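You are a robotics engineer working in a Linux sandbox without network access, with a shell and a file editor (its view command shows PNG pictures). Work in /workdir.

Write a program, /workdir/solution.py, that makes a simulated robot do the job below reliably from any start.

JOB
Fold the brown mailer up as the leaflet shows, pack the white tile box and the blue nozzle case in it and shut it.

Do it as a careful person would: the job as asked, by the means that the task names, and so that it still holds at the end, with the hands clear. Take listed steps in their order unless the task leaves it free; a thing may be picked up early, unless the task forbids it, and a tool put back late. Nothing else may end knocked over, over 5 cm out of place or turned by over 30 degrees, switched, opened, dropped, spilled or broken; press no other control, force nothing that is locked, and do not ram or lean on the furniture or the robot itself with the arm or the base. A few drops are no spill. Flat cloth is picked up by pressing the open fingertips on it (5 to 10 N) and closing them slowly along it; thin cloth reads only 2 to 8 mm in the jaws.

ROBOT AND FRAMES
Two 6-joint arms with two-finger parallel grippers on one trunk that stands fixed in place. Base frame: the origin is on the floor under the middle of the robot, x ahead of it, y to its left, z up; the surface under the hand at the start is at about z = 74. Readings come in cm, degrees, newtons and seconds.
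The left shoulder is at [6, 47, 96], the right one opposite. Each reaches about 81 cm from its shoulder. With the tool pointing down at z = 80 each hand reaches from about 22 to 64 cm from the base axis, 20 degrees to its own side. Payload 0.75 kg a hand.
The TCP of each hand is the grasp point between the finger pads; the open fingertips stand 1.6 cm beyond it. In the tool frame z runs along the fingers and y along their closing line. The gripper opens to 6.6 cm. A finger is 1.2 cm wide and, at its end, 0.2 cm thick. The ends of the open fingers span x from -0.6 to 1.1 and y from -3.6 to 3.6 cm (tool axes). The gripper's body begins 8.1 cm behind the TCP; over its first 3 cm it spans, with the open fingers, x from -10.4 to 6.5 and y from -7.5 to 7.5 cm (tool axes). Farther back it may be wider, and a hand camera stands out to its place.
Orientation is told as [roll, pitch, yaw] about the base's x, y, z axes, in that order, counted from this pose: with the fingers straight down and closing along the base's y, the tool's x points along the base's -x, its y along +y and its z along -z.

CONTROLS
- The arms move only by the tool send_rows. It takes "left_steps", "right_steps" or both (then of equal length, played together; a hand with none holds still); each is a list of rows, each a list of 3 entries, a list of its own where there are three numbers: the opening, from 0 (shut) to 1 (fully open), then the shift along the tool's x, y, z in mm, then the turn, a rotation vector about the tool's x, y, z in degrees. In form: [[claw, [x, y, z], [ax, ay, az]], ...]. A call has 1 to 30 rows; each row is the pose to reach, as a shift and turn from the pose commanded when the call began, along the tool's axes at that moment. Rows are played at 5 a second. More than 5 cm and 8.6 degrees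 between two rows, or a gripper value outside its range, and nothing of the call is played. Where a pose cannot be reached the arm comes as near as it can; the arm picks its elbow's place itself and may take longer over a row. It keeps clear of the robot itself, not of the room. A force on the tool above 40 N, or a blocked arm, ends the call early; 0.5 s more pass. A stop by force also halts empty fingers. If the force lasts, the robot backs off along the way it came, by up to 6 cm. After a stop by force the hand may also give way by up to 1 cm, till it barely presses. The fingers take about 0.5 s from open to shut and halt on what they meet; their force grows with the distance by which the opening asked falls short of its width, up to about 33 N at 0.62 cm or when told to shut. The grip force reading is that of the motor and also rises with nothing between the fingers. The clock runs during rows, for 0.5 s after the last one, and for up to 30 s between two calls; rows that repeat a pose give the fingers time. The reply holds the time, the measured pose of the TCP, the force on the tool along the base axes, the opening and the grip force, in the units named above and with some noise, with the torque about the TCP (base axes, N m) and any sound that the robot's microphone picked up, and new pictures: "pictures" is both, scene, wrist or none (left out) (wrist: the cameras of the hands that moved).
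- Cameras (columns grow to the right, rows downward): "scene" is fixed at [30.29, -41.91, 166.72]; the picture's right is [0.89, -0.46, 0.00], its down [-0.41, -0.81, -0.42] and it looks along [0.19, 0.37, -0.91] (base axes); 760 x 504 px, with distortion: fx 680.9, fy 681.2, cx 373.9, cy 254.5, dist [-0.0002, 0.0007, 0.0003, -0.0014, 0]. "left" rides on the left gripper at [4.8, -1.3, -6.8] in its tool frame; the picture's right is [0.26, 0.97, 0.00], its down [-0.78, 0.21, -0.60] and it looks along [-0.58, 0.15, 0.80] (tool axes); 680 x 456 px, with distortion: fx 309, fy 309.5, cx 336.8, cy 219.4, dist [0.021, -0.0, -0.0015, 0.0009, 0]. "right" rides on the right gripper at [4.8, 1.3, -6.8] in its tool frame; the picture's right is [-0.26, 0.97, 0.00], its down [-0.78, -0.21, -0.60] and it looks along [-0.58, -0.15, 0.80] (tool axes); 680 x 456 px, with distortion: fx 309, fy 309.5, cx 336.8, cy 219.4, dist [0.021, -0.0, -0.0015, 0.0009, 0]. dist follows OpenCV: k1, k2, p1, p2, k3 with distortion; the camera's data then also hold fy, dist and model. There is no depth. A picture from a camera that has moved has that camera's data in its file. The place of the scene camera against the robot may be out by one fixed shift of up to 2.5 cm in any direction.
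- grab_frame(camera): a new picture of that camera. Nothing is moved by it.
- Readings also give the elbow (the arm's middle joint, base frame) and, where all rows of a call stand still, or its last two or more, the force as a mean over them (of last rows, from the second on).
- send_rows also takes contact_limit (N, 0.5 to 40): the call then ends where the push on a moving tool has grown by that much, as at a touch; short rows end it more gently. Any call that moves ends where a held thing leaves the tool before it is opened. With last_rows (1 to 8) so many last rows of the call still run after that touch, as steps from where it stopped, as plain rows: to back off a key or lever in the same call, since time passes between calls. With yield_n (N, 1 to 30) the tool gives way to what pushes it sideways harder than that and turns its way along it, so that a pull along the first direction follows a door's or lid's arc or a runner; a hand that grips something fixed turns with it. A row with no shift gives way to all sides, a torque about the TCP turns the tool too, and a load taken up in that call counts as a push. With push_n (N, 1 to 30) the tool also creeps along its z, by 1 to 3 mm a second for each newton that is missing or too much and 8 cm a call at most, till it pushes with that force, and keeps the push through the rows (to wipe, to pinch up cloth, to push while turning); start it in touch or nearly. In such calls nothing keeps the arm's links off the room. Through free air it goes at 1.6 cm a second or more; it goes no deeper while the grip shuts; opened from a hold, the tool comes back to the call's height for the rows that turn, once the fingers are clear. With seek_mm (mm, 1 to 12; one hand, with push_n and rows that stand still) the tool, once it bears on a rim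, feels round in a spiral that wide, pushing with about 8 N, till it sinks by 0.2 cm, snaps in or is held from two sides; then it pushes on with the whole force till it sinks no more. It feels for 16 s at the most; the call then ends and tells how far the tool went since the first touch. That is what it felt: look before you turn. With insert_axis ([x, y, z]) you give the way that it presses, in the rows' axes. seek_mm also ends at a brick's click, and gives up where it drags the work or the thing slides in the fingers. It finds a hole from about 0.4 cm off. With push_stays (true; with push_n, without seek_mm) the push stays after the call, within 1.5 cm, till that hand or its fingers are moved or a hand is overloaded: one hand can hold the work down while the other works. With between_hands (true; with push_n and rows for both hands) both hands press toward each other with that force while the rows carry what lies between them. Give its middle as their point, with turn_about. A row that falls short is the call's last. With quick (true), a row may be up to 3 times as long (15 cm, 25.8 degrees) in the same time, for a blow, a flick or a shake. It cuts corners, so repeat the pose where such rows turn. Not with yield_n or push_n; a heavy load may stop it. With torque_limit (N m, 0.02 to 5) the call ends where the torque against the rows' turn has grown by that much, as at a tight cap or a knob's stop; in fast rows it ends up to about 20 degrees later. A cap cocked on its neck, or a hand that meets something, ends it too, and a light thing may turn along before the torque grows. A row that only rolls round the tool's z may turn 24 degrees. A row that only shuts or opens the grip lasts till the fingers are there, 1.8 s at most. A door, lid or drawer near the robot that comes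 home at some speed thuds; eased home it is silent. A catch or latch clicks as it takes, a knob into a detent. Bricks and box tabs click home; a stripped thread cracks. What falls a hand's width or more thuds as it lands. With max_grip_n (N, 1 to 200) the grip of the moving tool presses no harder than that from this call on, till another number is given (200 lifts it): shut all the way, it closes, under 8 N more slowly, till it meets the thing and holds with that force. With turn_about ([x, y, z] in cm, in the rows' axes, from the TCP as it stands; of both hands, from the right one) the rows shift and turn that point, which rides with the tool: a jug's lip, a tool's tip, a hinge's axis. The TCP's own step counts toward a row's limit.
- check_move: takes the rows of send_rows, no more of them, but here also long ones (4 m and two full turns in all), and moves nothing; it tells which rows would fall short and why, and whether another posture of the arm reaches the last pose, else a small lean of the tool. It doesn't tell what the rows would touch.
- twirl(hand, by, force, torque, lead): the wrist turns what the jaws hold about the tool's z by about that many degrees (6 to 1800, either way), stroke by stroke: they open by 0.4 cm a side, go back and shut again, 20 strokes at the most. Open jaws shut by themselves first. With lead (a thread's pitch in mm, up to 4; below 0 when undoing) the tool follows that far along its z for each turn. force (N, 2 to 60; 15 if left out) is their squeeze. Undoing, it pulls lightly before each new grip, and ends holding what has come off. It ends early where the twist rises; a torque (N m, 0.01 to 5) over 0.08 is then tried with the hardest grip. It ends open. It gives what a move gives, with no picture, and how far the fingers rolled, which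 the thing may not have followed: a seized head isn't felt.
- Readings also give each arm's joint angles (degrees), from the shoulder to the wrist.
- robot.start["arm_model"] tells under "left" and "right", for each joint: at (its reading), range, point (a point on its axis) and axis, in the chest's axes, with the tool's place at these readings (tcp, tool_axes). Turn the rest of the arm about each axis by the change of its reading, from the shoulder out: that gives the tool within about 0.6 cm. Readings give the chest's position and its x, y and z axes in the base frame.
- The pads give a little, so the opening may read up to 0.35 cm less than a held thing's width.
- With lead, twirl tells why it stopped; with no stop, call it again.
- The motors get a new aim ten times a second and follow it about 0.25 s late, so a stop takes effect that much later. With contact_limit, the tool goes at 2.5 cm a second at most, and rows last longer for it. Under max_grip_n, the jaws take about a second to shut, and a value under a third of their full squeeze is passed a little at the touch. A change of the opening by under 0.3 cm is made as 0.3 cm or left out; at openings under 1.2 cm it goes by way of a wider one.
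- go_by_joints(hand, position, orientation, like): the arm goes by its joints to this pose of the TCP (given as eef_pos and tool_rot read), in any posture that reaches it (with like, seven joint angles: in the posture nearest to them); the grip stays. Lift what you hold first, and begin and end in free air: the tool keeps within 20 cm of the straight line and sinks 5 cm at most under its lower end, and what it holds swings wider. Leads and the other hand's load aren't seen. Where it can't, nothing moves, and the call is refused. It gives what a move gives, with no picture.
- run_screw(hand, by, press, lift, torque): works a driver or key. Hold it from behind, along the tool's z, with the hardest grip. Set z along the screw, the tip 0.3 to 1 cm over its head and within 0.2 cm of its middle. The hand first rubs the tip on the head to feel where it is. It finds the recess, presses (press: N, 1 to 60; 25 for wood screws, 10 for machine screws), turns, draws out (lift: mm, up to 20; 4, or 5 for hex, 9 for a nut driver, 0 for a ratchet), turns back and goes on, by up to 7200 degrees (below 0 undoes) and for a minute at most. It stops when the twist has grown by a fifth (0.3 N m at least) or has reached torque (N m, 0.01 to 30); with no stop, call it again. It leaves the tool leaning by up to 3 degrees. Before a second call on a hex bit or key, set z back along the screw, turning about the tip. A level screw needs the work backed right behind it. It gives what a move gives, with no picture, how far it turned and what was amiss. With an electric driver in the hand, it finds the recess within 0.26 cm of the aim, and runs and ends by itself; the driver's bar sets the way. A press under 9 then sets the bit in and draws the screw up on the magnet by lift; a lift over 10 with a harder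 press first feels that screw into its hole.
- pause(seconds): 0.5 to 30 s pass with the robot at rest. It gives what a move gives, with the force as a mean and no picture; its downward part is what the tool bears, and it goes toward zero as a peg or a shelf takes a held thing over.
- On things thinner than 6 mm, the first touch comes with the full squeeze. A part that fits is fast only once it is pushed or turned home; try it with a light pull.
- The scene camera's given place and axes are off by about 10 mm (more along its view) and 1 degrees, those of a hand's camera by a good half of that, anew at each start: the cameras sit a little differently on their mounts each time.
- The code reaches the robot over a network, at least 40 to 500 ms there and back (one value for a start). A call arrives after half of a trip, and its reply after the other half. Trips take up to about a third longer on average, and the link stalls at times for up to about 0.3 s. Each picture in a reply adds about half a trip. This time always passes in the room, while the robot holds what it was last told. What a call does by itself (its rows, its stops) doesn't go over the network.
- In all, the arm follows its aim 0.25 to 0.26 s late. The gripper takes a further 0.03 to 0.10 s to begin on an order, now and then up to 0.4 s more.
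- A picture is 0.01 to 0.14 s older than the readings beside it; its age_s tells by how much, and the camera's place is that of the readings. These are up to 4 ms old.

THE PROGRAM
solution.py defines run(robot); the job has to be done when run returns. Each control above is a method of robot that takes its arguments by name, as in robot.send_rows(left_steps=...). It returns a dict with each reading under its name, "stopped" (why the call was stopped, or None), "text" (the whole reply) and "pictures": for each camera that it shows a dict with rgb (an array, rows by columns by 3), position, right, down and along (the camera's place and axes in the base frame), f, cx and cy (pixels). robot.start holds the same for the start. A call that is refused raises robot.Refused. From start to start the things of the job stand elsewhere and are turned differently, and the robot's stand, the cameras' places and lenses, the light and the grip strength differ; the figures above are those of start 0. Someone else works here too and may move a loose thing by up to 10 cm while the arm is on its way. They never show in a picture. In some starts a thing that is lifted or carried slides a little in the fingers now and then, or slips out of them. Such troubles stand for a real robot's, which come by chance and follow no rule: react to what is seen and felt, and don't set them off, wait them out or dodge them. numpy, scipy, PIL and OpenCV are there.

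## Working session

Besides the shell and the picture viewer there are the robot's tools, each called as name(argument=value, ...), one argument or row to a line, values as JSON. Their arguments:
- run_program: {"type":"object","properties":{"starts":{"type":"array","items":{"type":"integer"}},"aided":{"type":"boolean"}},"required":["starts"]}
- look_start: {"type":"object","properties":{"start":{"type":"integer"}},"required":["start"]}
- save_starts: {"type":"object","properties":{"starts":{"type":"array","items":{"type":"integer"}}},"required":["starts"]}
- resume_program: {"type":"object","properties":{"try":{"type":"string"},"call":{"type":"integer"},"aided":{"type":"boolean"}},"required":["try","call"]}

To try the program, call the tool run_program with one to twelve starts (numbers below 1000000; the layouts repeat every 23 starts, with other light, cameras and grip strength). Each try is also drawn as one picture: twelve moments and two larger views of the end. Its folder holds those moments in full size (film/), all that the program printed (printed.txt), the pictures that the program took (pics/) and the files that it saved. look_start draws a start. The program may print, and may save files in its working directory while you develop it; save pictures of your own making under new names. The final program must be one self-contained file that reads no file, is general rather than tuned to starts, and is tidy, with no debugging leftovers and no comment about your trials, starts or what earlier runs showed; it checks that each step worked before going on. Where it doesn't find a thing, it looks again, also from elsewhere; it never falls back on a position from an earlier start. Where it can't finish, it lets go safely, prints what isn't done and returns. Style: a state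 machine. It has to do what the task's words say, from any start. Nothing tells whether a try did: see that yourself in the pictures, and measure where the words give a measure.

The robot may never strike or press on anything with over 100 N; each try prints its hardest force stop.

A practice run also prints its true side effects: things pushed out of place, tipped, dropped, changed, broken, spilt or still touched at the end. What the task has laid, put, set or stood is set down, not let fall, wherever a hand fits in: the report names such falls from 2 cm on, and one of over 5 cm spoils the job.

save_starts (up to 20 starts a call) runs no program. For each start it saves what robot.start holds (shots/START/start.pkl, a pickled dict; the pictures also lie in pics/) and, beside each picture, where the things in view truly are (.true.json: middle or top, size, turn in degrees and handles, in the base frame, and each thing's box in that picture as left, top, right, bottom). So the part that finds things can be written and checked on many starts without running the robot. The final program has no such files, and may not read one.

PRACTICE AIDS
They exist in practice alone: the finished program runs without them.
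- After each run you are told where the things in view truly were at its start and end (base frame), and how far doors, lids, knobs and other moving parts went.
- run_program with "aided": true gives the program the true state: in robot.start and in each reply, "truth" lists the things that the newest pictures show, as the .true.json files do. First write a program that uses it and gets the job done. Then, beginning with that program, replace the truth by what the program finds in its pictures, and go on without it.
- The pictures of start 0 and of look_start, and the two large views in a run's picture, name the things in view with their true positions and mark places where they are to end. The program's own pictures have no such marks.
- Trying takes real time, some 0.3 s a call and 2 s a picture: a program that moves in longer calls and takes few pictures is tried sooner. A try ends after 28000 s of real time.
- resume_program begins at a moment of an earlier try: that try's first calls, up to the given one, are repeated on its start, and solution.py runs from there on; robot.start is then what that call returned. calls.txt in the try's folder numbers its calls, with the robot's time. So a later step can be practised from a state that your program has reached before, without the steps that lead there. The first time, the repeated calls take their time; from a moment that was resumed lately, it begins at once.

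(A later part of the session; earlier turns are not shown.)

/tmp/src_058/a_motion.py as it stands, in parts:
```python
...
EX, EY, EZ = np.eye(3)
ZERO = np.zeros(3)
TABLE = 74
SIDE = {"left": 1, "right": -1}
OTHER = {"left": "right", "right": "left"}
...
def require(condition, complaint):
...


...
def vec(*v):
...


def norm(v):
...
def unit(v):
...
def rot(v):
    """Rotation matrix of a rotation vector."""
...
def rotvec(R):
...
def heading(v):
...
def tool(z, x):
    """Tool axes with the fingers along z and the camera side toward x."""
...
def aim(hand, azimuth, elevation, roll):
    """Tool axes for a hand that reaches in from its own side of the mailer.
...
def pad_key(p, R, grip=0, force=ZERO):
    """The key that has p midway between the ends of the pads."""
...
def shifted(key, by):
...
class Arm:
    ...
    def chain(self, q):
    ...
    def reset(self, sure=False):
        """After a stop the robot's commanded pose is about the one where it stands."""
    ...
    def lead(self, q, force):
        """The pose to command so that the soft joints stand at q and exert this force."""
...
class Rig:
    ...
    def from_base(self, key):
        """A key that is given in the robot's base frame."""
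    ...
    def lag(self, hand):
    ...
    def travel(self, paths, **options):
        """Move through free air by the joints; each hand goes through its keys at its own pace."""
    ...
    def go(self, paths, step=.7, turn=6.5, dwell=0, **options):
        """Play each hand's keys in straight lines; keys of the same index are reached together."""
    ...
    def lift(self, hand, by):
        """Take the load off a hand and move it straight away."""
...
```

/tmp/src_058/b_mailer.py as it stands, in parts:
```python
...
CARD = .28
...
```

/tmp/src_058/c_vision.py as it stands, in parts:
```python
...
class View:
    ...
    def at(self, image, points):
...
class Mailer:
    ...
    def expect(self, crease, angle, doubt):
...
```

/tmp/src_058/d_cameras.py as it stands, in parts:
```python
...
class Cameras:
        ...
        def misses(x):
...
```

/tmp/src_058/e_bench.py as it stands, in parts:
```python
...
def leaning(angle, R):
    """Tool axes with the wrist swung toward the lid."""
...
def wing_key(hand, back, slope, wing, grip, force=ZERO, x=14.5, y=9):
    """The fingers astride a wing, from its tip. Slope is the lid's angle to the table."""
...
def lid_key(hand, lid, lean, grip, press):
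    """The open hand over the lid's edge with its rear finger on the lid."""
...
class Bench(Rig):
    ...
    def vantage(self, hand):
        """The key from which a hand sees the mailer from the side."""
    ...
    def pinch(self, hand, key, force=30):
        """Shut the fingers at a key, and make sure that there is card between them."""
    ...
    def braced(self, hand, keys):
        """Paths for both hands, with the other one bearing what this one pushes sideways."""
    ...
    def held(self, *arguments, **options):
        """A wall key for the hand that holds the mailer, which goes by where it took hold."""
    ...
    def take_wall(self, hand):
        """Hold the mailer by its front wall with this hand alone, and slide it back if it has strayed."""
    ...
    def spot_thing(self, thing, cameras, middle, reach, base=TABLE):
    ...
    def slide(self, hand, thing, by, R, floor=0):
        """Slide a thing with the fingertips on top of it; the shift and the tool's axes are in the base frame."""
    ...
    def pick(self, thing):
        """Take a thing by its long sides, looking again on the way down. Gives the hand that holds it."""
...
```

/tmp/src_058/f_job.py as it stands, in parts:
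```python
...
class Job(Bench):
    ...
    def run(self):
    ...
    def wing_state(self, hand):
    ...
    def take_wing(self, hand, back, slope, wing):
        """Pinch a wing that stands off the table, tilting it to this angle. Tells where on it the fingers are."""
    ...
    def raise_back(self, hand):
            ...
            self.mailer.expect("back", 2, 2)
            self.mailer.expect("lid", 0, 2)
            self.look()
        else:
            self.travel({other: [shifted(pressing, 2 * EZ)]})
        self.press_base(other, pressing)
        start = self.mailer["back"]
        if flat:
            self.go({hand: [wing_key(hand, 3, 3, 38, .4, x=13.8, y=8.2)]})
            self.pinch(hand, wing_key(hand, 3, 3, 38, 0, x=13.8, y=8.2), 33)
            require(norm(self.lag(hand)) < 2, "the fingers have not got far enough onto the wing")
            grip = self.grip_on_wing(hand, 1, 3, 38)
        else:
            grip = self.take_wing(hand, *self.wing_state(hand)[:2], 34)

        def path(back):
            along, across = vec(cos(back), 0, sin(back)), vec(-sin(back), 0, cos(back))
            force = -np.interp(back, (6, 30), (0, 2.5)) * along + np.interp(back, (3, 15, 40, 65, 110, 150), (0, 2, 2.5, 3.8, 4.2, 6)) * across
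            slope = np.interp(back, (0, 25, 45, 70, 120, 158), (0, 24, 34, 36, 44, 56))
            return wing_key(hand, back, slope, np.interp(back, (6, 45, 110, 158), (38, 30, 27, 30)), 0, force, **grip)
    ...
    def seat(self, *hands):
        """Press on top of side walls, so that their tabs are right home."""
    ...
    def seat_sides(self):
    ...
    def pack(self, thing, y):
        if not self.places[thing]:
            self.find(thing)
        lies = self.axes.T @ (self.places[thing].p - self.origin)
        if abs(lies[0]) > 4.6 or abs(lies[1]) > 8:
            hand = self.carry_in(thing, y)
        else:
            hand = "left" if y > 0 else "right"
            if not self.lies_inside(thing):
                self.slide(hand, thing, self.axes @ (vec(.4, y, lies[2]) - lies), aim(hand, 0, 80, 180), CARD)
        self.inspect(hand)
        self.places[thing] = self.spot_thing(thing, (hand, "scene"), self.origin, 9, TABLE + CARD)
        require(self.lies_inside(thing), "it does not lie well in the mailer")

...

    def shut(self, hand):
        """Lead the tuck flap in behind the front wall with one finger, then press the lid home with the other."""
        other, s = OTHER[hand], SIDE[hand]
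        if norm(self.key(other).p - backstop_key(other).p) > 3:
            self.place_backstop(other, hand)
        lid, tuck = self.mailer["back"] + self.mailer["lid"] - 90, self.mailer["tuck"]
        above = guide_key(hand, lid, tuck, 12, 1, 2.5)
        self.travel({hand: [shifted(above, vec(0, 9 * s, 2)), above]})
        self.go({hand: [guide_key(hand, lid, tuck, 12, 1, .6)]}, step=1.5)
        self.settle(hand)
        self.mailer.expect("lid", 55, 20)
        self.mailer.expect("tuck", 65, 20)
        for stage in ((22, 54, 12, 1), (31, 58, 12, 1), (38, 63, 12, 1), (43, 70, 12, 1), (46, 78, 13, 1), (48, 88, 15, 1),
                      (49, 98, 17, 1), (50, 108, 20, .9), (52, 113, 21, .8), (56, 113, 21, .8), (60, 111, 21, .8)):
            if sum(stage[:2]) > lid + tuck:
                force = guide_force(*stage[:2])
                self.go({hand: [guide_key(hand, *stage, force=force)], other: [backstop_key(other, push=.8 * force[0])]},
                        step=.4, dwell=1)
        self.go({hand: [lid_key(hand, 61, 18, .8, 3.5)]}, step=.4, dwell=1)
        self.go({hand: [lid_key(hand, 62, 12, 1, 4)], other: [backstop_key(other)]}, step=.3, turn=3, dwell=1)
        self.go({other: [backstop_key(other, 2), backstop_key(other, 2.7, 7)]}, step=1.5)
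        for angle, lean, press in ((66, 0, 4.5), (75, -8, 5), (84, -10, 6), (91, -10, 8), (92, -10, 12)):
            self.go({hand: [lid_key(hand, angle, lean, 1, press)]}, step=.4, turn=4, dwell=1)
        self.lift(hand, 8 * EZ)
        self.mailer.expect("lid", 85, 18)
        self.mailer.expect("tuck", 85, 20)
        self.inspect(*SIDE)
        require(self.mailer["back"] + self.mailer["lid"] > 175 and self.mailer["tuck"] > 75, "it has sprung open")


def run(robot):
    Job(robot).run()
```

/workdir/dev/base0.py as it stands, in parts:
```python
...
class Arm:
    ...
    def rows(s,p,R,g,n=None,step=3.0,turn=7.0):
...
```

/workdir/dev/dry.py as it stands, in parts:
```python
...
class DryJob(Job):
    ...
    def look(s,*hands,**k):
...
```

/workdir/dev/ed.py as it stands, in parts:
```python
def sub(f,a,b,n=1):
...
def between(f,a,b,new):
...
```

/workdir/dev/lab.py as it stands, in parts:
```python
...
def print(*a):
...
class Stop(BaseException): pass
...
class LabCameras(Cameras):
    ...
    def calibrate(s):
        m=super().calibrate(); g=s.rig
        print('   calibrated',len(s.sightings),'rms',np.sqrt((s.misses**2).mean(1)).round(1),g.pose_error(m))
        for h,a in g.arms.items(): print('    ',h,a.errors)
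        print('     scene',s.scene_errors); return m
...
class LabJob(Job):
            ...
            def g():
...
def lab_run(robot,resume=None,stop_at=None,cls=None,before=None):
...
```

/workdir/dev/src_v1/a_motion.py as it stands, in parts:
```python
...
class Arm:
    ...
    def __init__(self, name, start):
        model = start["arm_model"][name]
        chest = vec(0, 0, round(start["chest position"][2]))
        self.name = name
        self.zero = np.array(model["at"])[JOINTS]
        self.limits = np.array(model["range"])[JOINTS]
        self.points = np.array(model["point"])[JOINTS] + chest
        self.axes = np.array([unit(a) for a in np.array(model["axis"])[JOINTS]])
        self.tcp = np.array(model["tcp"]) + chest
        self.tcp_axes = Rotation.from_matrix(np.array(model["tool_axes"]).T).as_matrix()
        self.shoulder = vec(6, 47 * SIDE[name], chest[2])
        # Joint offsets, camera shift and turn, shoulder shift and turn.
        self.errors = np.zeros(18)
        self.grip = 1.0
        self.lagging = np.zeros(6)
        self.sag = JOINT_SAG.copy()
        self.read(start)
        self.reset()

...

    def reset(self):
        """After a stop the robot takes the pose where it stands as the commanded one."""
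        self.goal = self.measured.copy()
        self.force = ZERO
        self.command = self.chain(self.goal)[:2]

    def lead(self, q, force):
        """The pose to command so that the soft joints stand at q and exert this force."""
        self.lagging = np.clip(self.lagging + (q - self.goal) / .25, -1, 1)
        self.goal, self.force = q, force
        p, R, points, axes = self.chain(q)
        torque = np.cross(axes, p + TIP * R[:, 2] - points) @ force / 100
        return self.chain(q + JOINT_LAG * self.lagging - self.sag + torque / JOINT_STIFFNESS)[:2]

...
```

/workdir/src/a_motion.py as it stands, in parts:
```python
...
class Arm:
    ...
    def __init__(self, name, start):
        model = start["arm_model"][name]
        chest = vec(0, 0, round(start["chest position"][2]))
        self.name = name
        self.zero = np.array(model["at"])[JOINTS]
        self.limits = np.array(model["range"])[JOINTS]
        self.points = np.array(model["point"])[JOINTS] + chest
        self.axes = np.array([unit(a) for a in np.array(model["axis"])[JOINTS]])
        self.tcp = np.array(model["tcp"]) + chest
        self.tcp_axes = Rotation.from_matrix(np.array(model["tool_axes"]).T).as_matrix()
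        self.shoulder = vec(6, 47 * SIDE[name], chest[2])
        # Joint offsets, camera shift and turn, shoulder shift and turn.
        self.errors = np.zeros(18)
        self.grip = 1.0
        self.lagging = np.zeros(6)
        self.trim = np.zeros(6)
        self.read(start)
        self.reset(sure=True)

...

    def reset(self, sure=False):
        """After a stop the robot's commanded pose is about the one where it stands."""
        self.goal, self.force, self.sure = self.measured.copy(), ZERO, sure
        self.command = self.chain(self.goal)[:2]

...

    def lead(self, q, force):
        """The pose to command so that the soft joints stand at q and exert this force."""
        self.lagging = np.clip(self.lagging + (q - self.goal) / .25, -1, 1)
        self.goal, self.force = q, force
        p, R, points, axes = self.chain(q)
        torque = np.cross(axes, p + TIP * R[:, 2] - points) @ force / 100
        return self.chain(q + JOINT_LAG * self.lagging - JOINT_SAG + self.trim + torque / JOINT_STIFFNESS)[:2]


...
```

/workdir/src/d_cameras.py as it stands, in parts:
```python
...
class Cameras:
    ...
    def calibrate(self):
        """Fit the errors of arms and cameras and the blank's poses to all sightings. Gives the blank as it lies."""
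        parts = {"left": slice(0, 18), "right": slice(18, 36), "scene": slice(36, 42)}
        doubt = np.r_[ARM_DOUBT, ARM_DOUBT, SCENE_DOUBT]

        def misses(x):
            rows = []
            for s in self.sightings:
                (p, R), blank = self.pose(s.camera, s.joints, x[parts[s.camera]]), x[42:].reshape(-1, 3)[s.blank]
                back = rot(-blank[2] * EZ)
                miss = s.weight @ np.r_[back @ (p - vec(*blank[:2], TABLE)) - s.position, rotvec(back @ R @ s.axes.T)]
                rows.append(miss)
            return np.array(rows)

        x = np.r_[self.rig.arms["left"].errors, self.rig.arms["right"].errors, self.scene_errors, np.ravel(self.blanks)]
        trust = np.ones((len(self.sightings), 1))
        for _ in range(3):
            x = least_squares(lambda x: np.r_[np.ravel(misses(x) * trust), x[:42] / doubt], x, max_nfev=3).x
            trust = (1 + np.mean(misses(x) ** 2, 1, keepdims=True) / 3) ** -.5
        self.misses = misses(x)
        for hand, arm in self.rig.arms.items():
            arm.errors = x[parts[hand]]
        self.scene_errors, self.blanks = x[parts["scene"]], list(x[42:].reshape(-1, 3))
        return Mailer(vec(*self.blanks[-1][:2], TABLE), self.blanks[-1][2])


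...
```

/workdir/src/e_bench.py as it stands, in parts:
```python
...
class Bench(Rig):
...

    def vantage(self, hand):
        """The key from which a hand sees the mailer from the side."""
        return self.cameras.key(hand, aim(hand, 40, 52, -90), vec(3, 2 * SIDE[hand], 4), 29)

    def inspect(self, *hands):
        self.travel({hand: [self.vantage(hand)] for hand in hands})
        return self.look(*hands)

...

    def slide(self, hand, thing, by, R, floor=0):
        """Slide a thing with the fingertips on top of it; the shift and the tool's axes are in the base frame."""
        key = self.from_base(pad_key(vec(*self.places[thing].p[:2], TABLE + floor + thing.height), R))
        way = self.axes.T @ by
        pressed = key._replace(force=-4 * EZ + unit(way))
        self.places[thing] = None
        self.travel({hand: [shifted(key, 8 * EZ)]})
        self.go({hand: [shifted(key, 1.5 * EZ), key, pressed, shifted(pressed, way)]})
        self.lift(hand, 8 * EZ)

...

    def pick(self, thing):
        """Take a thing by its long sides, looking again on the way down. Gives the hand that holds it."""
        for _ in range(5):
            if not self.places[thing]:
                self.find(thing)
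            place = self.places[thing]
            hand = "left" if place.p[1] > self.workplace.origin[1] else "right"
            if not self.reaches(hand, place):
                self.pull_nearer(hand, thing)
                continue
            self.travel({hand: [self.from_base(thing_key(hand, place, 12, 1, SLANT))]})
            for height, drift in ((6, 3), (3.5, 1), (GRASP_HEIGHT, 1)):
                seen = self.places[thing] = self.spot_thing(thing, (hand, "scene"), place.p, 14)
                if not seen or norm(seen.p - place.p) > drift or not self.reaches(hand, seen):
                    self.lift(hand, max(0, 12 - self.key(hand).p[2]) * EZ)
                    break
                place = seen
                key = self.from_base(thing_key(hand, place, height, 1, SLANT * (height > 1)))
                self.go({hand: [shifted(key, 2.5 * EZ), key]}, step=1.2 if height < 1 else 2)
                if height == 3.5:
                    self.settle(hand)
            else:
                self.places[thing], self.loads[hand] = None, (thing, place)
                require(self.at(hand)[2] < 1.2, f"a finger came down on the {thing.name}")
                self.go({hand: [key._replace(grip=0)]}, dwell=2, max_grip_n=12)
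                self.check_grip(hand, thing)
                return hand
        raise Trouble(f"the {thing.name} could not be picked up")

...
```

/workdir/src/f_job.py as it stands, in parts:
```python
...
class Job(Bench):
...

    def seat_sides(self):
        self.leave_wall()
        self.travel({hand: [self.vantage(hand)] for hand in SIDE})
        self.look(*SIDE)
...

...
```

```bash
cd /workdir; cat dev/ed.py; python3 - <<'E'
import sys; sys.path.insert(0,'dev')
from ed import *
between(A,'    def reset(self, sure=False):','    def lead(self, q, force):','''    def reset(self):
        """At the start and after a stop, the robot's commanded pose is about the one where it stands."""
        self.goal, self.force, self.rests = self.measured.copy(), ZERO, 0
        self.command = self.chain(self.goal)[:2]

    def rest(self):
        """At rest in free air, what the arm is off its goal tells how far the commanded pose is off the one kept here."""
        self.rests += 1
        share = max(1 / self.rests, .12)
        (p, R), (p_goal, R_goal) = self.chain(self.measured)[:2], self.chain(self.goal)[:2]
        self.command = self.command[0] + share * (p - p_goal), rot(share * rotvec(R @ R_goal.T)) @ self.command[1]

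''')
sub(A,'self.reset(sure=True)','self.reset()')
sub(E,'''    def vantage(self, hand):
        """The key from which a hand sees the mailer from the side."""
        return self.cameras.key(hand, aim(hand, 40, 52, -90), vec(3, 2 * SIDE[hand], 4), 29)

    def inspect(self, *hands):
        self.travel({hand: [self.vantage(hand)] for hand in hands})
''','''    def vantage(self, hand, elevation=52):
        """The key from which a hand sees the mailer from the side."""
        return self.cameras.key(hand, aim(hand, 40, elevation, -90), vec(3, 2 * SIDE[hand], 4), 29)

    def inspect(self, *hands, elevation=52):
        self.travel({hand: [self.vantage(hand, elevation)] for hand in hands})
''')
between(E,'    def slide(self, hand, thing, by, R, floor=0):','    def pick(self, thing):','''    def slide(self, hand, thing, keys):
        """Slide a thing along keys with the fingertips on top of it, unless it is no longer there."""
        place, force = self.places[thing], -4 * EZ + unit(keys[-1].p - keys[0].p)
        self.travel({hand: [shifted(keys[0], 8 * EZ)]})
        seen = self.spot_thing(thing, (hand, "scene"), place.p, 14, place.p[2])
        self.places[thing] = None
        if not seen or norm(seen.p - place.p) < 1.2:
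            self.go({hand: [shifted(keys[0], 1.5 * EZ), keys[0]] + [key._replace(force=force) for key in keys]})
            self.lift(hand, 8 * EZ)

    def pull_nearer(self, hand, thing):
        """Slide a thing that lies too far off toward the shoulder; the farther out, the more the hand leans."""
        near = vec(*self.arms[hand].shoulder[:2], TABLE + thing.height)
        away = (self.places[thing].p - near) * [1, 1, 0]

        def key(distance):
            R = leaning(-np.interp(distance, (56, 64, 70, 75), (18, 26, 36, 52)), tool(-EZ, -EX))
            return self.from_base(pad_key(near + distance * unit(away), rot(heading(away) * EZ) @ R))

        self.slide(hand, thing, [key(d) for d in np.linspace(norm(away) - .5, min(norm(away) - 3.5, 55.5), 4)])

''')
sub(E,'''Gives the hand that holds it."""
        for _ in range(5):''','''Gives the hand that holds it."""
        for _ in range(6):''')
sub(F,'''                self.slide(hand, thing, self.axes @ (vec(.4, y, lies[2]) - lies), aim(hand, 0, 80, 180), CARD)
''','''                self.slide(hand, thing, [pad_key(vec(*p, CARD + thing.height), aim(hand, 0, 80, 180))
                                         for p in (lies[:2], (.4, y))])
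''')
sub(F,'''            self.go({hand: [wing_key(hand, 3, 3, 38, .4, x=13.8, y=8.2)]})
            self.pinch(hand, wing_key(hand, 3, 3, 38, 0, x=13.8, y=8.2), 33)
            require(norm(self.lag(hand)) < 2, "the fingers have not got far enough onto the wing")
''','''            self.go({hand: [wing_key(hand, 4, 4, 38, .4, x=13.8, y=8.2)]})
            require(norm(self.lag(hand)) < 2.2, "the fingers have not got far enough onto the wing")
            self.pinch(hand, wing_key(hand, 3, 3, 38, 0, x=13.8, y=8.2), 33)
''')
sub(F,'''    def shut(self, hand):
        """Lead the tuck flap in behind the front wall with one finger, then press the lid home with the other."""
''','''    def lead_tuck_in(self, hand):
        """Lead the tuck flap in behind the front wall with one finger, till the other finger bears on the lid."""
''')
between(F,'        for angle, lean, press in ((66, 0, 4.5)','def run(robot):','''
    def shut(self, hand):
        """Press the lid home, then see from low down that it stays level with the walls."""
        if self.mailer["back"] + self.mailer["lid"] < 152:
            self.lead_tuck_in(hand)
        else:
            self.travel({hand: [shifted(lid_key(hand, 66, 0, 1, 0), 3 * EZ)]})
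        for angle, lean, press in ((66, 0, 4.5), (75, -8, 5), (84, -10, 6), (91, -10, 8), (92, -10, 12)):
            self.go({hand: [lid_key(hand, angle, lean, 1, press)]}, step=.4, turn=4, dwell=1)
        pressed_to = self.at(hand)[2]
        self.lift(hand, 8 * EZ)
        flaps = ("tuck", "left wing", "right wing")
        for crease in ("lid", *flaps):
            self.mailer.expect(crease, 90, 25)
        self.inspect(*SIDE, elevation=34)
        require(pressed_to < 7.2, "it does not go all the way down")
        require(self.mailer["back"] + self.mailer["lid"] > 173, "it has sprung open")
        require(min(self.mailer[flap] for flap in flaps) > 60, "a flap has stayed outside")


''')
E
tail -50 src/f_job.py; grep -n "def find_thing" -A32 src/d_cameras.py src/c_vision.py | head -60
```

```text
def sub(f,a,b,n=1):
    s=open(f).read(); assert s.count(a)>=1,(f,a); assert n!=1 or s.count(a)==1,(f,a,s.count(a)); open(f,'w').write(s.replace(a,b))
def between(f,a,b,new):
    s=open(f).read(); i=s.index(a); j=s.index(b,i+1); open(f,'w').write(s[:i]+new+s[j:])
A,B,C,D,E,F=('/workdir/src/'+x for x in('a_motion.py','b_mailer.py','c_vision.py','d_cameras.py','e_bench.py','f_job.py'))
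        self.go({hand: [tuck_key(hand, 22, 55), tuck_key(hand, 18, 52, .25)], other: [backstop_key(other)]}, dwell=1)
        self.go({hand: [tuck_key(hand, 16, 52, .25, y=12)]}, step=1.5)
        self.mailer.expect("lid", 11, 10)
        self.mailer.expect("tuck", 52, 10)
        self.inspect(hand)
        require(self.mailer["tuck"] > 35, "it has sprung back")

    def lead_tuck_in(self, hand):
        """Lead the tuck flap in behind the front wall with one finger, till the other finger bears on the lid."""
        other, s = OTHER[hand], SIDE[hand]
        if norm(self.key(other).p - backstop_key(other).p) > 3:
            self.place_backstop(other, hand)
        lid, tuck = self.mailer["back"] + self.mailer["lid"] - 90, self.mailer["tuck"]
        above = guide_key(hand, lid, tuck, 12, 1, 2.5)
        self.travel({hand: [shifted(above, vec(0, 9 * s, 2)), above]})
        self.go({hand: [guide_key(hand, lid, tuck, 12, 1, .6)]}, step=1.5)
        self.settle(hand)
        self.mailer.expect("lid", 55, 20)
        self.mailer.expect("tuck", 65, 20)
        for stage in ((22, 54, 12, 1), (31, 58, 12, 1), (38, 63, 12, 1), (43, 70, 12, 1), (46, 78, 13, 1), (48, 88, 15, 1),
                      (49, 98, 17, 1), (50, 108, 20, .9), (52, 113, 21, .8), (56, 113, 21, .8), (60, 111, 21, .8)):
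            if sum(stage[:2]) > lid + tuck:
                force = guide_force(*stage[:2])
                self.go({hand: [guide_key(hand, *stage, force=force)], other: [backstop_key(other, push=.8 * force[0])]},
                        step=.4, dwell=1)
        self.go({hand: [lid_key(hand, 61, 18, .8, 3.5)]}, step=.4, dwell=1)
        self.go({hand: [lid_key(hand, 62, 12, 1, 4)], other: [backstop_key(other)]}, step=.3, turn=3, dwell=1)
        self.go({other: [backstop_key(other, 2), backstop_key(other, 2.7, 7)]}, step=1.5)

    def shut(self, hand):
        """Press the lid home, then see from low down that it stays level with the walls."""
        if self.mailer["back"] + self.mailer["lid"] < 152:
            self.lead_tuck_in(hand)
        else:
            self.travel({hand: [shifted(lid_key(hand, 66, 0, 1, 0), 3 * EZ)]})
        for angle, lean, press in ((66, 0, 4.5), (75, -8, 5), (84, -10, 6), (91, -10, 8), (92, -10, 12)):
            self.go({hand: [lid_key(hand, angle, lean, 1, press)]}, step=.4, turn=4, dwell=1)
        pressed_to = self.at(hand)[2]
        self.lift(hand, 8 * EZ)
        flaps = ("tuck", "left wing", "right wing")
        for crease in ("lid", *flaps):
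            self.mailer.expect(crease, 90, 25)
        self.inspect(*SIDE, elevation=34)
        require(pressed_to < 7.2, "it does not go all the way down")
        require(self.mailer["back"] + self.mailer["lid"] > 173, "it has sprung open")
        require(min(self.mailer[flap] for flap in flaps) > 60, "a flap has stayed outside")


def run(robot):
    Job(robot).run()
src/d_cameras.py:10:def find_thing(thing, view, middle, reach, base):
src/d_cameras.py-11-    """Places within reach of a point where the thing is seen lying at this height, nearest first.
src/d_cameras.py-12-
src/d_cameras.py-13-    The tile box is known by the green stripe beside its print, the nozzle case by its label in a blue frame."""
src/d_cameras.py-14-    step = .1 if reach > 15 else .05
src/d_cameras.py-15-    plane = grid(middle, reach + 4, step, base + thing.height)
src/d_cameras.py-16-    if thing is TILES:
src/d_cameras.py-17-        mark, size = view.at(view.green, plane) > .14, (7, .87)
src/d_cameras.py-18-    else:
src/d_cameras.py-19-        mark, size = view.at(view.brown, plane) < -1.1, (4.85, 2.85)
src/d_cameras.py-20-    outlines, nesting = cv2.findContours(mark.astype(np.uint8), cv2.RETR_CCOMP, cv2.CHAIN_APPROX_SIMPLE)
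src/d_cameras.py-21-    places = []
src/d_cameras.py-22-    for i, outline in enumerate(outlines):
src/d_cameras.py-23-        a, b, c, d = plane[0, 0] * [1, 1, 0] + np.c_[cv2.boxPoints(cv2.minAreaRect(outline))[:, ::-1] * step, [0] * 4]
src/d_cameras.py-24-        long, short = sorted((b - a, c - b), key=norm, reverse=True)
src/d_cameras.py-25-        is_hole, filled = nesting[0, i, 3] >= 0, cv2.contourArea(outline) * step ** 2 > .6 * size[0] * size[1]
src/d_cameras.py-26-        if is_hole != (thing is NOZZLES) or not filled or max(abs(norm(long) - size[0]), abs(norm(short) - size[1])) > .6:
src/d_cameras.py-27-            continue
src/d_cameras.py-28-        p, along = (a + c) / 2 + base * EZ, unit(long)
src/d_cameras.py-29-        if thing is TILES:
src/d_cameras.py-30-            across = np.cross(EZ, along)
src/d_cameras.py-31-            band = p + thing.height * EZ + np.linspace(-2.8, 2.8, 57)[:, None, None] * along
src/d_cameras.py-32-            ink = [np.abs(np.diff(view.at(view.light, band + np.linspace(.9, 3.3, 13)[:, None] * s * across), axis=0))
src/d_cameras.py-33-                   for s in (1, -1)]
src/d_cameras.py-34-            left, right = map(np.median, ink)
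src/d_cameras.py-35-            if max(left, right) < 2 * min(left, right):
src/d_cameras.py-36-                continue
src/d_cameras.py-37-            p = p + across * (thing.width - size[1]) / 2 * np.sign(left - right)
src/d_cameras.py-38-        if norm((p - middle)[:2]) < reach:
src/d_cameras.py-39-            places.append(Place(p, heading(along)))
src/d_cameras.py-40-    return sorted(places, key=lambda place: norm(place.p - middle))
src/d_cameras.py-41-
src/d_cameras.py-42-
```

```bash
cd /workdir; python3 -c "import time; print(time.time()+120*60)" > dev/deadline; ls runs/058_start2/ck_*SQUARE* runs/058_start7/ck_*SQUARE*; cat > solution.py <<'E'
import sys; sys.path.insert(0,'/workdir/dev')
from lab import *
class X(LabJob):
    def square_back(self, hand):
        self.take_wall(OTHER[hand])
        back, slope, wing = self.wing_state(hand)
        wing += 5
        grip = self.take_wing(hand, back, slope, wing)
        self.go({self.holder: [self.held(press=15)]})
        ramp=[(back + 6, 20, 1), (70, 20, 2), (76, 20, 2.5), (82, 20, 3), (88, 20, 3.5), (92, 20, 4), (92, 20, 6), (92, 20, 8)]
        for angle, slope, push in ramp + 3*[(78, 20, 0), (84, 20, 3), (92, 20, 5), (92, 20, 8)]:
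            key = wing_key(hand, angle, slope, wing, 0, vec(-push, 0, -.2 * push), **grip)
            self.go(self.braced(hand, [key]), step=.4, dwell=1)
        raise Stop()
def before(g):
    for a in g.arms.values(): a.rests=20
def run(robot): lab_run(robot,resume=('058_start2',216),cls=X,before=before)
E
```

```text
runs/058_start2/ck_216_SQUARE.pkl
runs/058_start2/ck_254_SQUARE.pkl
runs/058_start7/ck_268_SQUARE.pkl
runs/058_start7/ck_306_SQUARE.pkl
```

resume_program(
  try="058_start2",
  call=216,
  aided=true,
)

```text
start 2: the program crashed; ended at 378 s after 0 calls; force stops 0; side effects: lab mailer front is still touched; picture: runs/059_start2/film.png
truly, at the start (base frame, cm): brown mailer middle [35.6, -19.1, 74.1], turned -79.0 degrees; white tile box middle [44.7, 13.2, 74.8], turned -81.0 degrees; brown mailer inside top [36.0, -19.0, 74.3], turned -79.0 degrees; blue nozzle case middle [57.6, -42.1, 74.9], turned -77.0 degrees; brown mailer right inner wall middle [39.2, -36.8, 74.1], turned to -0.0 degrees (shut 90.0, open 0.0); brown mailer right wall top middle [38.6, -33.6, 74.1], turned to -0.0 degrees (shut 90.0, open 0.0); brown mailer right outer wall middle [37.9, -30.3, 74.1], turned to -0.0 degrees (shut 90.0, open 0.0); brown mailer left inner wall middle [32.1, -1.4, 74.1], turned to -0.0 degrees (shut 90.0, open 0.0); brown mailer left wall top middle [32.7, -4.6, 74.1], turned to -0.0 degrees (shut 90.0, open 0.0); brown mailer left outer wall middle [33.4, -7.9, 74.1], turned to -0.0 degrees (shut 90.0, open 0.0); brown mailer left front ear middle [26.3, -10.8, 74.1], turned to -0.0 degrees (shut 90.0, open 0.0); brown mailer right back ear middle [45.0, -27.4, 74.1], turned to 0.0 degrees (shut 90.0,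 open 0.0); brown mailer right front ear middle [30.2, -30.4, 74.1], turned to -0.0 degrees (shut 90.0, open 0.0); brown mailer left back ear middle [41.1, -7.8, 74.1], turned to 0.0 degrees (shut 90.0, open 0.0); brown mailer right lid wing middle [52.4, -25.3, 74.1], turned to 0.0 degrees (shut 90.0, open 0.0); brown mailer front wall middle [28.1, -20.6, 74.1], turned to 0.0 degrees (shut 90.0, open 0.0)
truly, at the end (base frame, cm): brown mailer middle [35.7, -1.3, 74.2], turned -90.0 degrees; brown mailer inside top [36.1, -1.3, 74.3], turned -90.0 degrees; blue nozzle case middle [57.6, -42.1, 74.9], turned -77.0 degrees; brown mailer right front ear middle [33.1, -9.2, 77.1], turned to 91.2 degrees (shut 90.0, open 0.0); brown mailer front wall middle [31.1, -1.3, 77.2], turned to 89.7 degrees (shut 90.0, open 0.0); brown mailer right outer wall middle [35.7, -12.7, 74.2], turned to 0.8 degrees (shut 90.0, open 0.0); brown mailer right back ear middle [40.2, -10.2, 77.6], turned to 62.9 degrees (shut 90.0, open 0.0); brown mailer right wall top middle [35.7, -16.1, 74.2], turned to 1.0 degrees (shut 90.0, open 0.0); brown mailer back wall middle [41.9, -1.3, 76.8], turned to 60.5 degrees (shut 90.0, open 0.0); brown mailer right inner wall middle [35.7, -19.4, 74.4], turned to 0.1 degrees (shut 90.0, open 0.0); brown mailer left inner wall middle [35.7, 6.4, 77.3], turned to 86.8 degrees (shut 90.0, open 0.0); brown mailer left wall top middle [35.7, 6.7, 80.2], turned to 92.5 degrees (shut 90.0, open 0.0); brown mailer left outer wall middle [35.7, 7.1, 77.2], turned to 89.5 degrees (shut 90.0, open 0.0); brown mailer left back ear middle [40.0, 6.7, 77.7], turned to 89.1 degrees (shut 90.0, open 0.0); brown mailer left lid wing middle [47.6, 8.0, 81.1], turned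 to 16.9 degrees (shut 90.0, open 0.0); brown mailer right lid wing middle [47.7, -10.7, 80.5], turned to 1.3 degrees (shut 90.0, open 0.0)
truly, parts that move: brown mailer right inner wall turns from 90 (shut) to 0 (open) degrees: -0 at the start, -0 to 0.1 on the way, 0.1 at the end; brown mailer right wall top turns from 90 (shut) to 0 (open) degrees: -0 at the start, -0 to 3.6 on the way, 1 at the end; brown mailer right outer wall turns from 90 (shut) to 0 (open) degrees: -0 at the start, -0 to 8.6 on the way, 0.8 at the end; brown mailer left inner wall turns from 90 (shut) to 0 (open) degrees: -0 at the start, -0 to 114.1 on the way, 86.8 at the end; brown mailer left wall top turns from 90 (shut) to 0 (open) degrees: -0 at the start, -0 to 100.2 on the way, 92.5 at the end; brown mailer left outer wall turns from 90 (shut) to 0 (open) degrees: -0 at the start, -0 to 90.5 on the way, 89.5 at the end; brown mailer left front ear turns from 90 (shut) to 0 (open) degrees: -0 at the start, -0 to 172 on the way, 89.4 at the end; brown mailer right back ear turns from 90 (shut) to 0 (open) degrees: 0 at the start, -27.9 to 125.4 on the way, 62.9 at the end
Traceback (most recent call last):
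  File "/workdir/src/f_job.py", line 77, in run
    self.state = steps[self.state]() or order[order.index(self.state) + 1]
                 ~~~~~~~~~~~~~~~~~^^
  File "/workdir/dev/lab.py", line 100, in g
    s.checkpoint()
    ~~~~~~~~~~~~^^
  File "/workdir/dev/lab.py", line 111, in checkpoint
    pickle.dump(s,open(f'ck_{s.n}_{s.state.name}.pkl','wb')); s.__dict__.update(keep)
    ~~~~~~~~~~~^^^^^^^^^^^^^^^^^^^^^^^^^^^^^^^^^^^^^^^^^^^^^
_pickle.PicklingError: Can't pickle <class '<run_path>.X'>: import of module '<run_path>' failed

During handling of the above exception, another exception occurred:

Traceback (most recent call last):
  File "/workdir/dev/lab.py", line 121, in lab_run
    g.run()
    ~~~~~^^
  File "/workdir/src/f_job.py", line 78, in run
    except (Trouble, self.robot.Refused) as trouble:
                     ^^^^^^^^^^
AttributeError: 'X' object has no attribute 'robot'

During handling of the above exception, another exception occurred:

Traceback (most recent call last):
  File "solution.py", line 17, in run
    def run(robot): lab_run(robot,resume=('058_start2',216),cls=X,before=before)
                    ~~~~~~~^^^^^^^^^^^^^^^^^^^^^^^^^^^^^^^^^^^^^^^^^^^^^^^^^^^^^
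  File "/workdir/dev/lab.py", line 125, in lab_run
    g.checkpoint()
    ~~~~~~~~~~~~^^
  File "/workdir/dev/lab.py", line 110, in checkpoint
    keep={k:s.__dict__.pop(k) for k in('robot','records')}
            ~~~~~~~~~~~~~~^^^
KeyError: 'robot'
```

```bash
cd /workdir; sed -i 's/^class X(LabJob):/if 1:/; s/cls=X,//; s/^def before(g):/LabJob.square_back=square_back\ndef before(g):/' solution.py
```

```text
(no output)
```

resume_program(
  try="058_start2",
  call=216,
  aided=true,
)

```text
start 2: the program ran to its end; ended at 415 s after 24 calls; force stops 0; side effects: lab mailer front is still touched; lab mailer left dust is still touched; picture: runs/060_start2/film.png
truly, at the start (base frame, cm): brown mailer middle [35.6, -19.1, 74.1], turned -79.0 degrees; white tile box middle [44.7, 13.2, 74.8], turned -81.0 degrees; brown mailer inside top [36.0, -19.0, 74.3], turned -79.0 degrees; blue nozzle case middle [57.6, -42.1, 74.9], turned -77.0 degrees; brown mailer right inner wall middle [39.2, -36.8, 74.1], turned to -0.0 degrees (shut 90.0, open 0.0); brown mailer right wall top middle [38.6, -33.6, 74.1], turned to -0.0 degrees (shut 90.0, open 0.0); brown mailer right outer wall middle [37.9, -30.3, 74.1], turned to -0.0 degrees (shut 90.0, open 0.0); brown mailer left inner wall middle [32.1, -1.4, 74.1], turned to -0.0 degrees (shut 90.0, open 0.0); brown mailer left wall top middle [32.7, -4.6, 74.1], turned to -0.0 degrees (shut 90.0, open 0.0); brown mailer left outer wall middle [33.4, -7.9, 74.1], turned to -0.0 degrees (shut 90.0, open 0.0); brown mailer left front ear middle [26.3, -10.8, 74.1], turned to -0.0 degrees (shut 90.0, open 0.0); brown mailer right back ear middle [45.0, -27.4, 74.1], turned to 0.0 degrees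 (shut 90.0, open 0.0); brown mailer right front ear middle [30.2, -30.4, 74.1], turned to -0.0 degrees (shut 90.0, open 0.0); brown mailer left back ear middle [41.1, -7.8, 74.1], turned to 0.0 degrees (shut 90.0, open 0.0); brown mailer right lid wing middle [52.4, -25.3, 74.1], turned to 0.0 degrees (shut 90.0, open 0.0); brown mailer front wall middle [28.1, -20.6, 74.1], turned to 0.0 degrees (shut 90.0, open 0.0)
truly, at the end (base frame, cm): brown mailer middle [35.8, -1.3, 74.1], turned -86.0 degrees; white tile box middle [51.2, 31.8, 74.8], turned -25.0 degrees; brown mailer inside top [36.2, -1.3, 74.3], turned -86.0 degrees; blue nozzle case middle [57.6, -42.1, 74.9], turned -77.0 degrees; brown mailer left lid wing middle [43.2, 8.4, 82.9], turned to 21.2 degrees (shut 90.0, open 0.0); brown mailer right front ear middle [33.7, -9.5, 77.0], turned to 91.2 degrees (shut 90.0, open 0.0); brown mailer front wall middle [31.2, -1.7, 77.2], turned to 91.3 degrees (shut 90.0, open 0.0); brown mailer left back ear middle [37.8, 6.8, 77.0], turned to 89.4 degrees (shut 90.0, open 0.0); brown mailer left wall top middle [35.2, 6.6, 80.3], turned to 78.1 degrees (shut 90.0, open 0.0); brown mailer right back ear middle [39.1, -10.0, 77.0], turned to 62.9 degrees (shut 90.0, open 0.0); brown mailer right outer wall middle [36.5, -12.7, 74.2], turned to 0.5 degrees (shut 90.0, open 0.0); brown mailer left outer wall middle [35.2, 7.0, 77.2], turned to 89.7 degrees (shut 90.0, open 0.0); brown mailer left inner wall middle [35.2, 6.3, 77.4], turned to 101.0 degrees (shut 90.0, open 0.0); brown mailer lid middle [44.3, -0.8, 82.2], turned to -65.2 degrees (shut 90.0, open 0.0); brown mailer back wall middle [40.3, -1.0, 77.2], turned to 91.3 degrees (shut 90.0, open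 0.0); brown mailer right wall top middle [36.8, -16.1, 74.2], turned to 1.0 degrees (shut 90.0, open 0.0)
truly, parts that move: brown mailer right inner wall turns from 90 (shut) to 0 (open) degrees: -0 at the start, -0 to 0.1 on the way, 0.1 at the end; brown mailer right wall top turns from 90 (shut) to 0 (open) degrees: -0 at the start, -0 to 1 on the way, 1 at the end; brown mailer right outer wall turns from 90 (shut) to 0 (open) degrees: -0 at the start, -0 to 0.8 on the way, 0.5 at the end; brown mailer left inner wall turns from 90 (shut) to 0 (open) degrees: -0 at the start, -0 to 101 on the way, 101 at the end; brown mailer left wall top turns from 90 (shut) to 0 (open) degrees: -0 at the start, -0 to 92.5 on the way, 78.1 at the end; brown mailer left outer wall turns from 90 (shut) to 0 (open) degrees: -0 at the start, -0 to 89.7 on the way, 89.7 at the end; brown mailer left front ear turns from 90 (shut) to 0 (open) degrees: -0 at the start, -0 to -0 on the way, -0 at the end; brown mailer right back ear turns from 90 (shut) to 0 (open) degrees: 0 at the start, 0 to 62.9 on the way, 62.9 at the end
```

```bash
cd /workdir; cat runs/060_start2/out.txt | sed 's/r[FB]E=[0-9?]* //g; s/|r\[[^|]*|/|/; s/square_back//' | cut -c1-150
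```

```text
== SQUARE #216 377s 22:51 F=90 B=60 L=-48? lW=17?
 #217 380s take_wing:308 |l[10.7 14.6 10.7] d[-0.1 -0.   0.1] F[3 0 4] w3.85 |err[1.1 0.1] 0 F=90 B=60 L=-48 lW=17
 #218 382s take_wing:309 |l[11.2  8.5  6.9] d[-0.  -0.4  0.1] F[-5  2  2] w1.47 |err[1.1 0.1] 0 F=90 B=60 L=-48 lW=17
 #219 384s pinch:142<take_wing:310 |l[11.2  8.6  6.9] d[-0.  -0.3 -0. ] F[ 1 -1  0] w0.2 |err[1.1 0.1] 0 F=90 B=61 L=-48 lW=22
 #220 385s  |err[1.  0.1] 0 F=90 B=61 L=-48 lW=22
 #221 386s  |l[10.3  8.6  7.6] d[-0.1  0.   0. ] F[12 -4 -8] w0.2 |err[1.1 0.1] 0 F=90 B=68 L=-48 lW=22
 #222 388s  |l[9.9 8.6 7.7] d[-0.2  0.   0. ] F[14 -5 -8] w0.2 |err[1.1 0.1] 0 F=90 B=72 L=-52 lW=22
 #223 389s  |l[9.5 8.8 8. ] d[0.1 0.3 0.1] F[14 -4 -7] w0.2 |err[ 1.1 -0. ] -1 tilt1 F=91 B=72 L=-53 lW=22
 #224 390s  |l[9.1 9.1 8.2] d[0.3 0.5 0.2] F[16 -3 -8] w0.2 |err[ 1.3 -0.1] -2 tilt2 F=91 B=73 L=-53 lW=22
 #225 392s  |l[8.6 9.4 8.2] d[0.5 0.8 0.2] F[17 -2 -6] w0.2 |err[ 1.4 -0.2] -3 tilt2 F=91 B=74 L=-53 lW=22
 #226 393s  |l[8.3 9.6 8.3] d[0.6 1.  0.2] F[18 -2 -5] w0.2 |err[ 1.5 -0.3] -4 tilt2 F=91 B=74 L=-52 lW=22
 #227 394s  |l[8.  9.7 8.2] d[0.3 1.1 0.2] F[17  3 -2] w0.2 |err[ 1.6 -0.3] -4 tilt1 F=91 B=74 L=-50 lW=22
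 #228 396s  |l[7.8 9.9 8.1] d[0.  1.3 0.1] F[20  4  0] w0.2 |err[ 1.7 -0.3] -5 F=91 B=75 L=-48 lW=22
 #229 398s  |l[9.2 8.8 7.9] d[-0.   0.2 -0.1] F[-11   7   5] w0.2 |err[1.1 0.1] -2 F=90 B=74 L=-52 lW=22
 #230 399s  |l[8.8 9.  8.3] d[0.2 0.4 0.2] F[12 -2 -7] w0.2 |err[ 1.2 -0. ] -2 tilt2 F=91 B=75 L=-54 lW=22
 #231 401s  |l[8.1 9.5 8.4] d[0.4 0.9 0.3] F[19 -2 -5] w0.2 |err[ 1.4 -0.1] -4 tilt2 lP=84 F=91 B=75 L=-53 lW=22
 #232 402s  |l[7.7 9.7 8.1] d[-0.   1.1  0.1] F[19  3  0] w0.2 |err[ 1.6 -0.2] -6 lI=98 lP=82 F=91 B=76 L=-48 lW=22
 #233 404s  |l[9.1 8.7 7.9] d[-0.1  0.1 -0. ] F[-10   8   6] w0.2 |err[1.  0.2] -2 lI=100 lP=79 F=90 B=76 L=-53 lW=22
 #234 405s  |l[8.6 8.9 8.2] d[0.1 0.3 0.2] F[14 -4 -7] w0.2 |err[1.1 0.1] -3 tilt2 lI=101 lP=78 F=91 B=76 L=-55 lW=22
 #235 407s  |l[7.3 8.8 8.1] d[-0.5  0.2  0. ] F[16 -2 -5] w0.2 |err[1.  0.1] -2 lI=101 lP=78 F=91 B=91 L=-68 lW=22
 #236 408s  |l[6.9 9.  8.2] d[-0.9  0.4  0.2] F[16  2  1] w0.2 |err[1.1 0.1] -3 lI=101 lP=78 F=91 B=91 L=-65 lW=22
 #237 410s  |l[8.6 8.3 8. ] d[-0.6 -0.3  0. ] F[-8  5  4] w0.2 |err[0.7 0.4] -1 lI=101 lP=78 F=89 B=86 L=-64 lW=22
 #238 412s  |l[7.8 8.3 8.2] d[-0.8 -0.3  0.1] F[10 -4 -6] w0.2 |err[0.7 0.4] -1 tilt1 lI=101 lP=78 F=90 B=91 L=-70 lW=22
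 #239 413s  |l[7.2 8.7 8.3] d[-0.5  0.1  0.2] F[16 -3 -4] w0.2 |err[0.9 0.2] -2 tilt1 lI=101 lP=78 F=91 B=91 L=-69 lW=22
 #240 415s  |l[6.9 9.  8.2] d[-0.9  0.4  0.1] F[18  0 -1] w0.2 |err[1.  0.1] -4 lI=101 lP=78 F=91 B=91 L=-65 lW=21
== END #240 414.6s SQUARE tries {'SQUARE': 2} lI=101 lP=78 F=91 B=91 L=-65 lW=21 cpu 1 rss 100 22:53
```

```bash
cd /workdir; python3 - <<'E'
import sys; sys.path.insert(0,'dev')
from ed import *
between(F,'    def square_back(self, hand):','    def seat_sides(self):','''    def square_back(self, hand):
        self.take_wall(OTHER[hand])
        if self.mailer["back"] < 82:
            self.push_back_home(hand)
            self.inspect(hand)
        if self.mailer["back"] < 82:
            self.mailer.expect("back", 80, 12)
            self.look(hand)
        require(self.mailer["back"] >= 82, "it has sprung back")
        self.seat(hand)

    def push_back_home(self, hand):
        """Push the back wall against the finished side wall by a wing of the lid. Rocking frees an ear that jams."""
        back, slope, wing = self.wing_state(hand)
        wing += 5
        grip = self.take_wing(hand, back, slope, wing)

        def push(*stages):
            for angle, force in stages:
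                key = wing_key(hand, angle, 20, wing, 0, vec(-force, 0, -.2 * force), **grip)
                self.go(self.braced(hand, [key]), step=.4, dwell=1)

        self.go({self.holder: [self.held(press=15)]})
        self.mailer.expect("back", 80, 12)
        push(*(stage for stage in ((back + 6, 1), (70, 2)) if stage[0] > back))
        for easing in (2.5, 0, 0, 0, 0):
            push((77, easing), (83, 3), (88, 3.5), (92, 5))
            gave_way = self.lag(hand)[0] > .1
            push((92, 8))
            if gave_way:
                break
        rest = wing_key(hand, 88, 45, wing, 0, **grip)
        self.go(self.braced(hand, [wing_key(hand, 90, 20, wing, 0, **grip), rest, rest._replace(grip=.4)]))
        self.go({hand: [wing_key(hand, 88, 45, wing, .4, x=13.8, y=15)], self.holder: [self.held(press=10)]}, step=2)
        self.mailer.expect("back", 87, 10)

''')
sub(D,'        self.misses = misses(x)\n','')
sub('/workdir/dev/lab.py',"'rms',np.sqrt((s.misses**2).mean(1)).round(1),","")
sub(D,'''                miss = s.weight @ np.r_[back @ (p - vec(*blank[:2], TABLE)) - s.position, rotvec(back @ R @ s.axes.T)]
                rows.append(miss)
''','''                rows.append(s.weight @ np.r_[back @ (p - vec(*blank[:2], TABLE)) - s.position, rotvec(back @ R @ s.axes.T)])
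''')
E
cat > solution.py <<'E'
import sys; sys.path.insert(0,'/workdir/dev')
from lab import *
def run(robot): lab_run(robot)
E
sed -n 70,100p dev/dry.py; (python3 dev/dry.py NONE 15 > /tmp/d15.txt 2>&1 & python3 dev/dry.py NONE 21 > /tmp/d21.txt 2>&1; wait); tail -n 12 /tmp/d15.txt /tmp/d21.txt | cut -c1-200
```

```text
                        if d<5: bad(h[0]+':leaflet',d)
        if worst or ap<2.5:
            line=('   PATH ' if travel else '   go ')+where()+f' apart {ap} '+geo.fmt(worst)
            if line not in s.said: print(line); s.said.add(line)
        return super().play(plan,**k)
    def steps(s):
        def wrapped(state,f):
            def g():
                if s.stop_at==state.name: raise Stop()
                if s.verbose: print(f"== {state.name} {s.t:.0f}s calls {s.calls} pics {s.pictures}")
                try: return f()
                except Trouble as e:
                    print('TROUBLE',e,'at',[f'{x.name}:{x.lineno}' for x in traceback.extract_tb(e.__traceback__) if '/src' in x.filename][-5:]); raise Stop()
            return g
        return {k:wrapped(k,f) for k,f in super().steps().items()}
if __name__=='__main__':
    stop=sys.argv[1]
    for i in map(int,sys.argv[2:]):
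        g=DryJob(i,len(sys.argv)==3); g.stop_at=stop; print(f'--- layout {i} blank {g.real.origin[:2]} {g.real.yaw:.0f}',[p.p[:2] for p in g.things.values()])
        try: g.run()
        except Stop: pass
        if g.workplace: print(f'   end {g.state.name} t={g.t:.0f} workplace {g.workplace.origin[:2]} {g.workplace.yaw:.0f}')
        if g.low: pickle.dump(np.vstack(g.low),open('/tmp/low.pkl','wb'))
==> /tmp/d15.txt <==
== RIGHT_WING 678s calls 284 pics 95
== LEFT_WING 732s calls 303 pics 102
== TUCK 792s calls 324 pics 109
== SHUT 841s calls 339 pics 114
   go lead_tuck_in:702<shut:719 apart 2.0 
   go lead_tuck_in:710<shut:719 apart 1.9 
   go shut:723 apart 2.3 
   go shut:723 apart 1.9 
   go shut:723 apart 1.8 
   go shut:725 apart 2.4 
The mailer is folded, packed and shut.
   end DONE t=892 workplace [36.1 -2. ] 0

==> /tmp/d21.txt <==
== RIGHT_WING 659s calls 278 pics 92
== LEFT_WING 713s calls 297 pics 99
== TUCK 773s calls 318 pics 106
== SHUT 822s calls 333 pics 111
   go lead_tuck_in:702<shut:719 apart 2.0 
   go lead_tuck_in:710<shut:719 apart 1.9 
   go shut:723 apart 2.3 
   go shut:723 apart 1.9 
   go shut:723 apart 1.8 
   go shut:725 apart 2.4 
The mailer is folded, packed and shut.
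   end DONE t=873 workplace [36.1  0. ] 0
```

```bash
cd /workdir; python3 -c "import time; print(time.time()+120*60)" > dev/deadline; cp -r src /tmp/src_061
```

```text
(no output)
```

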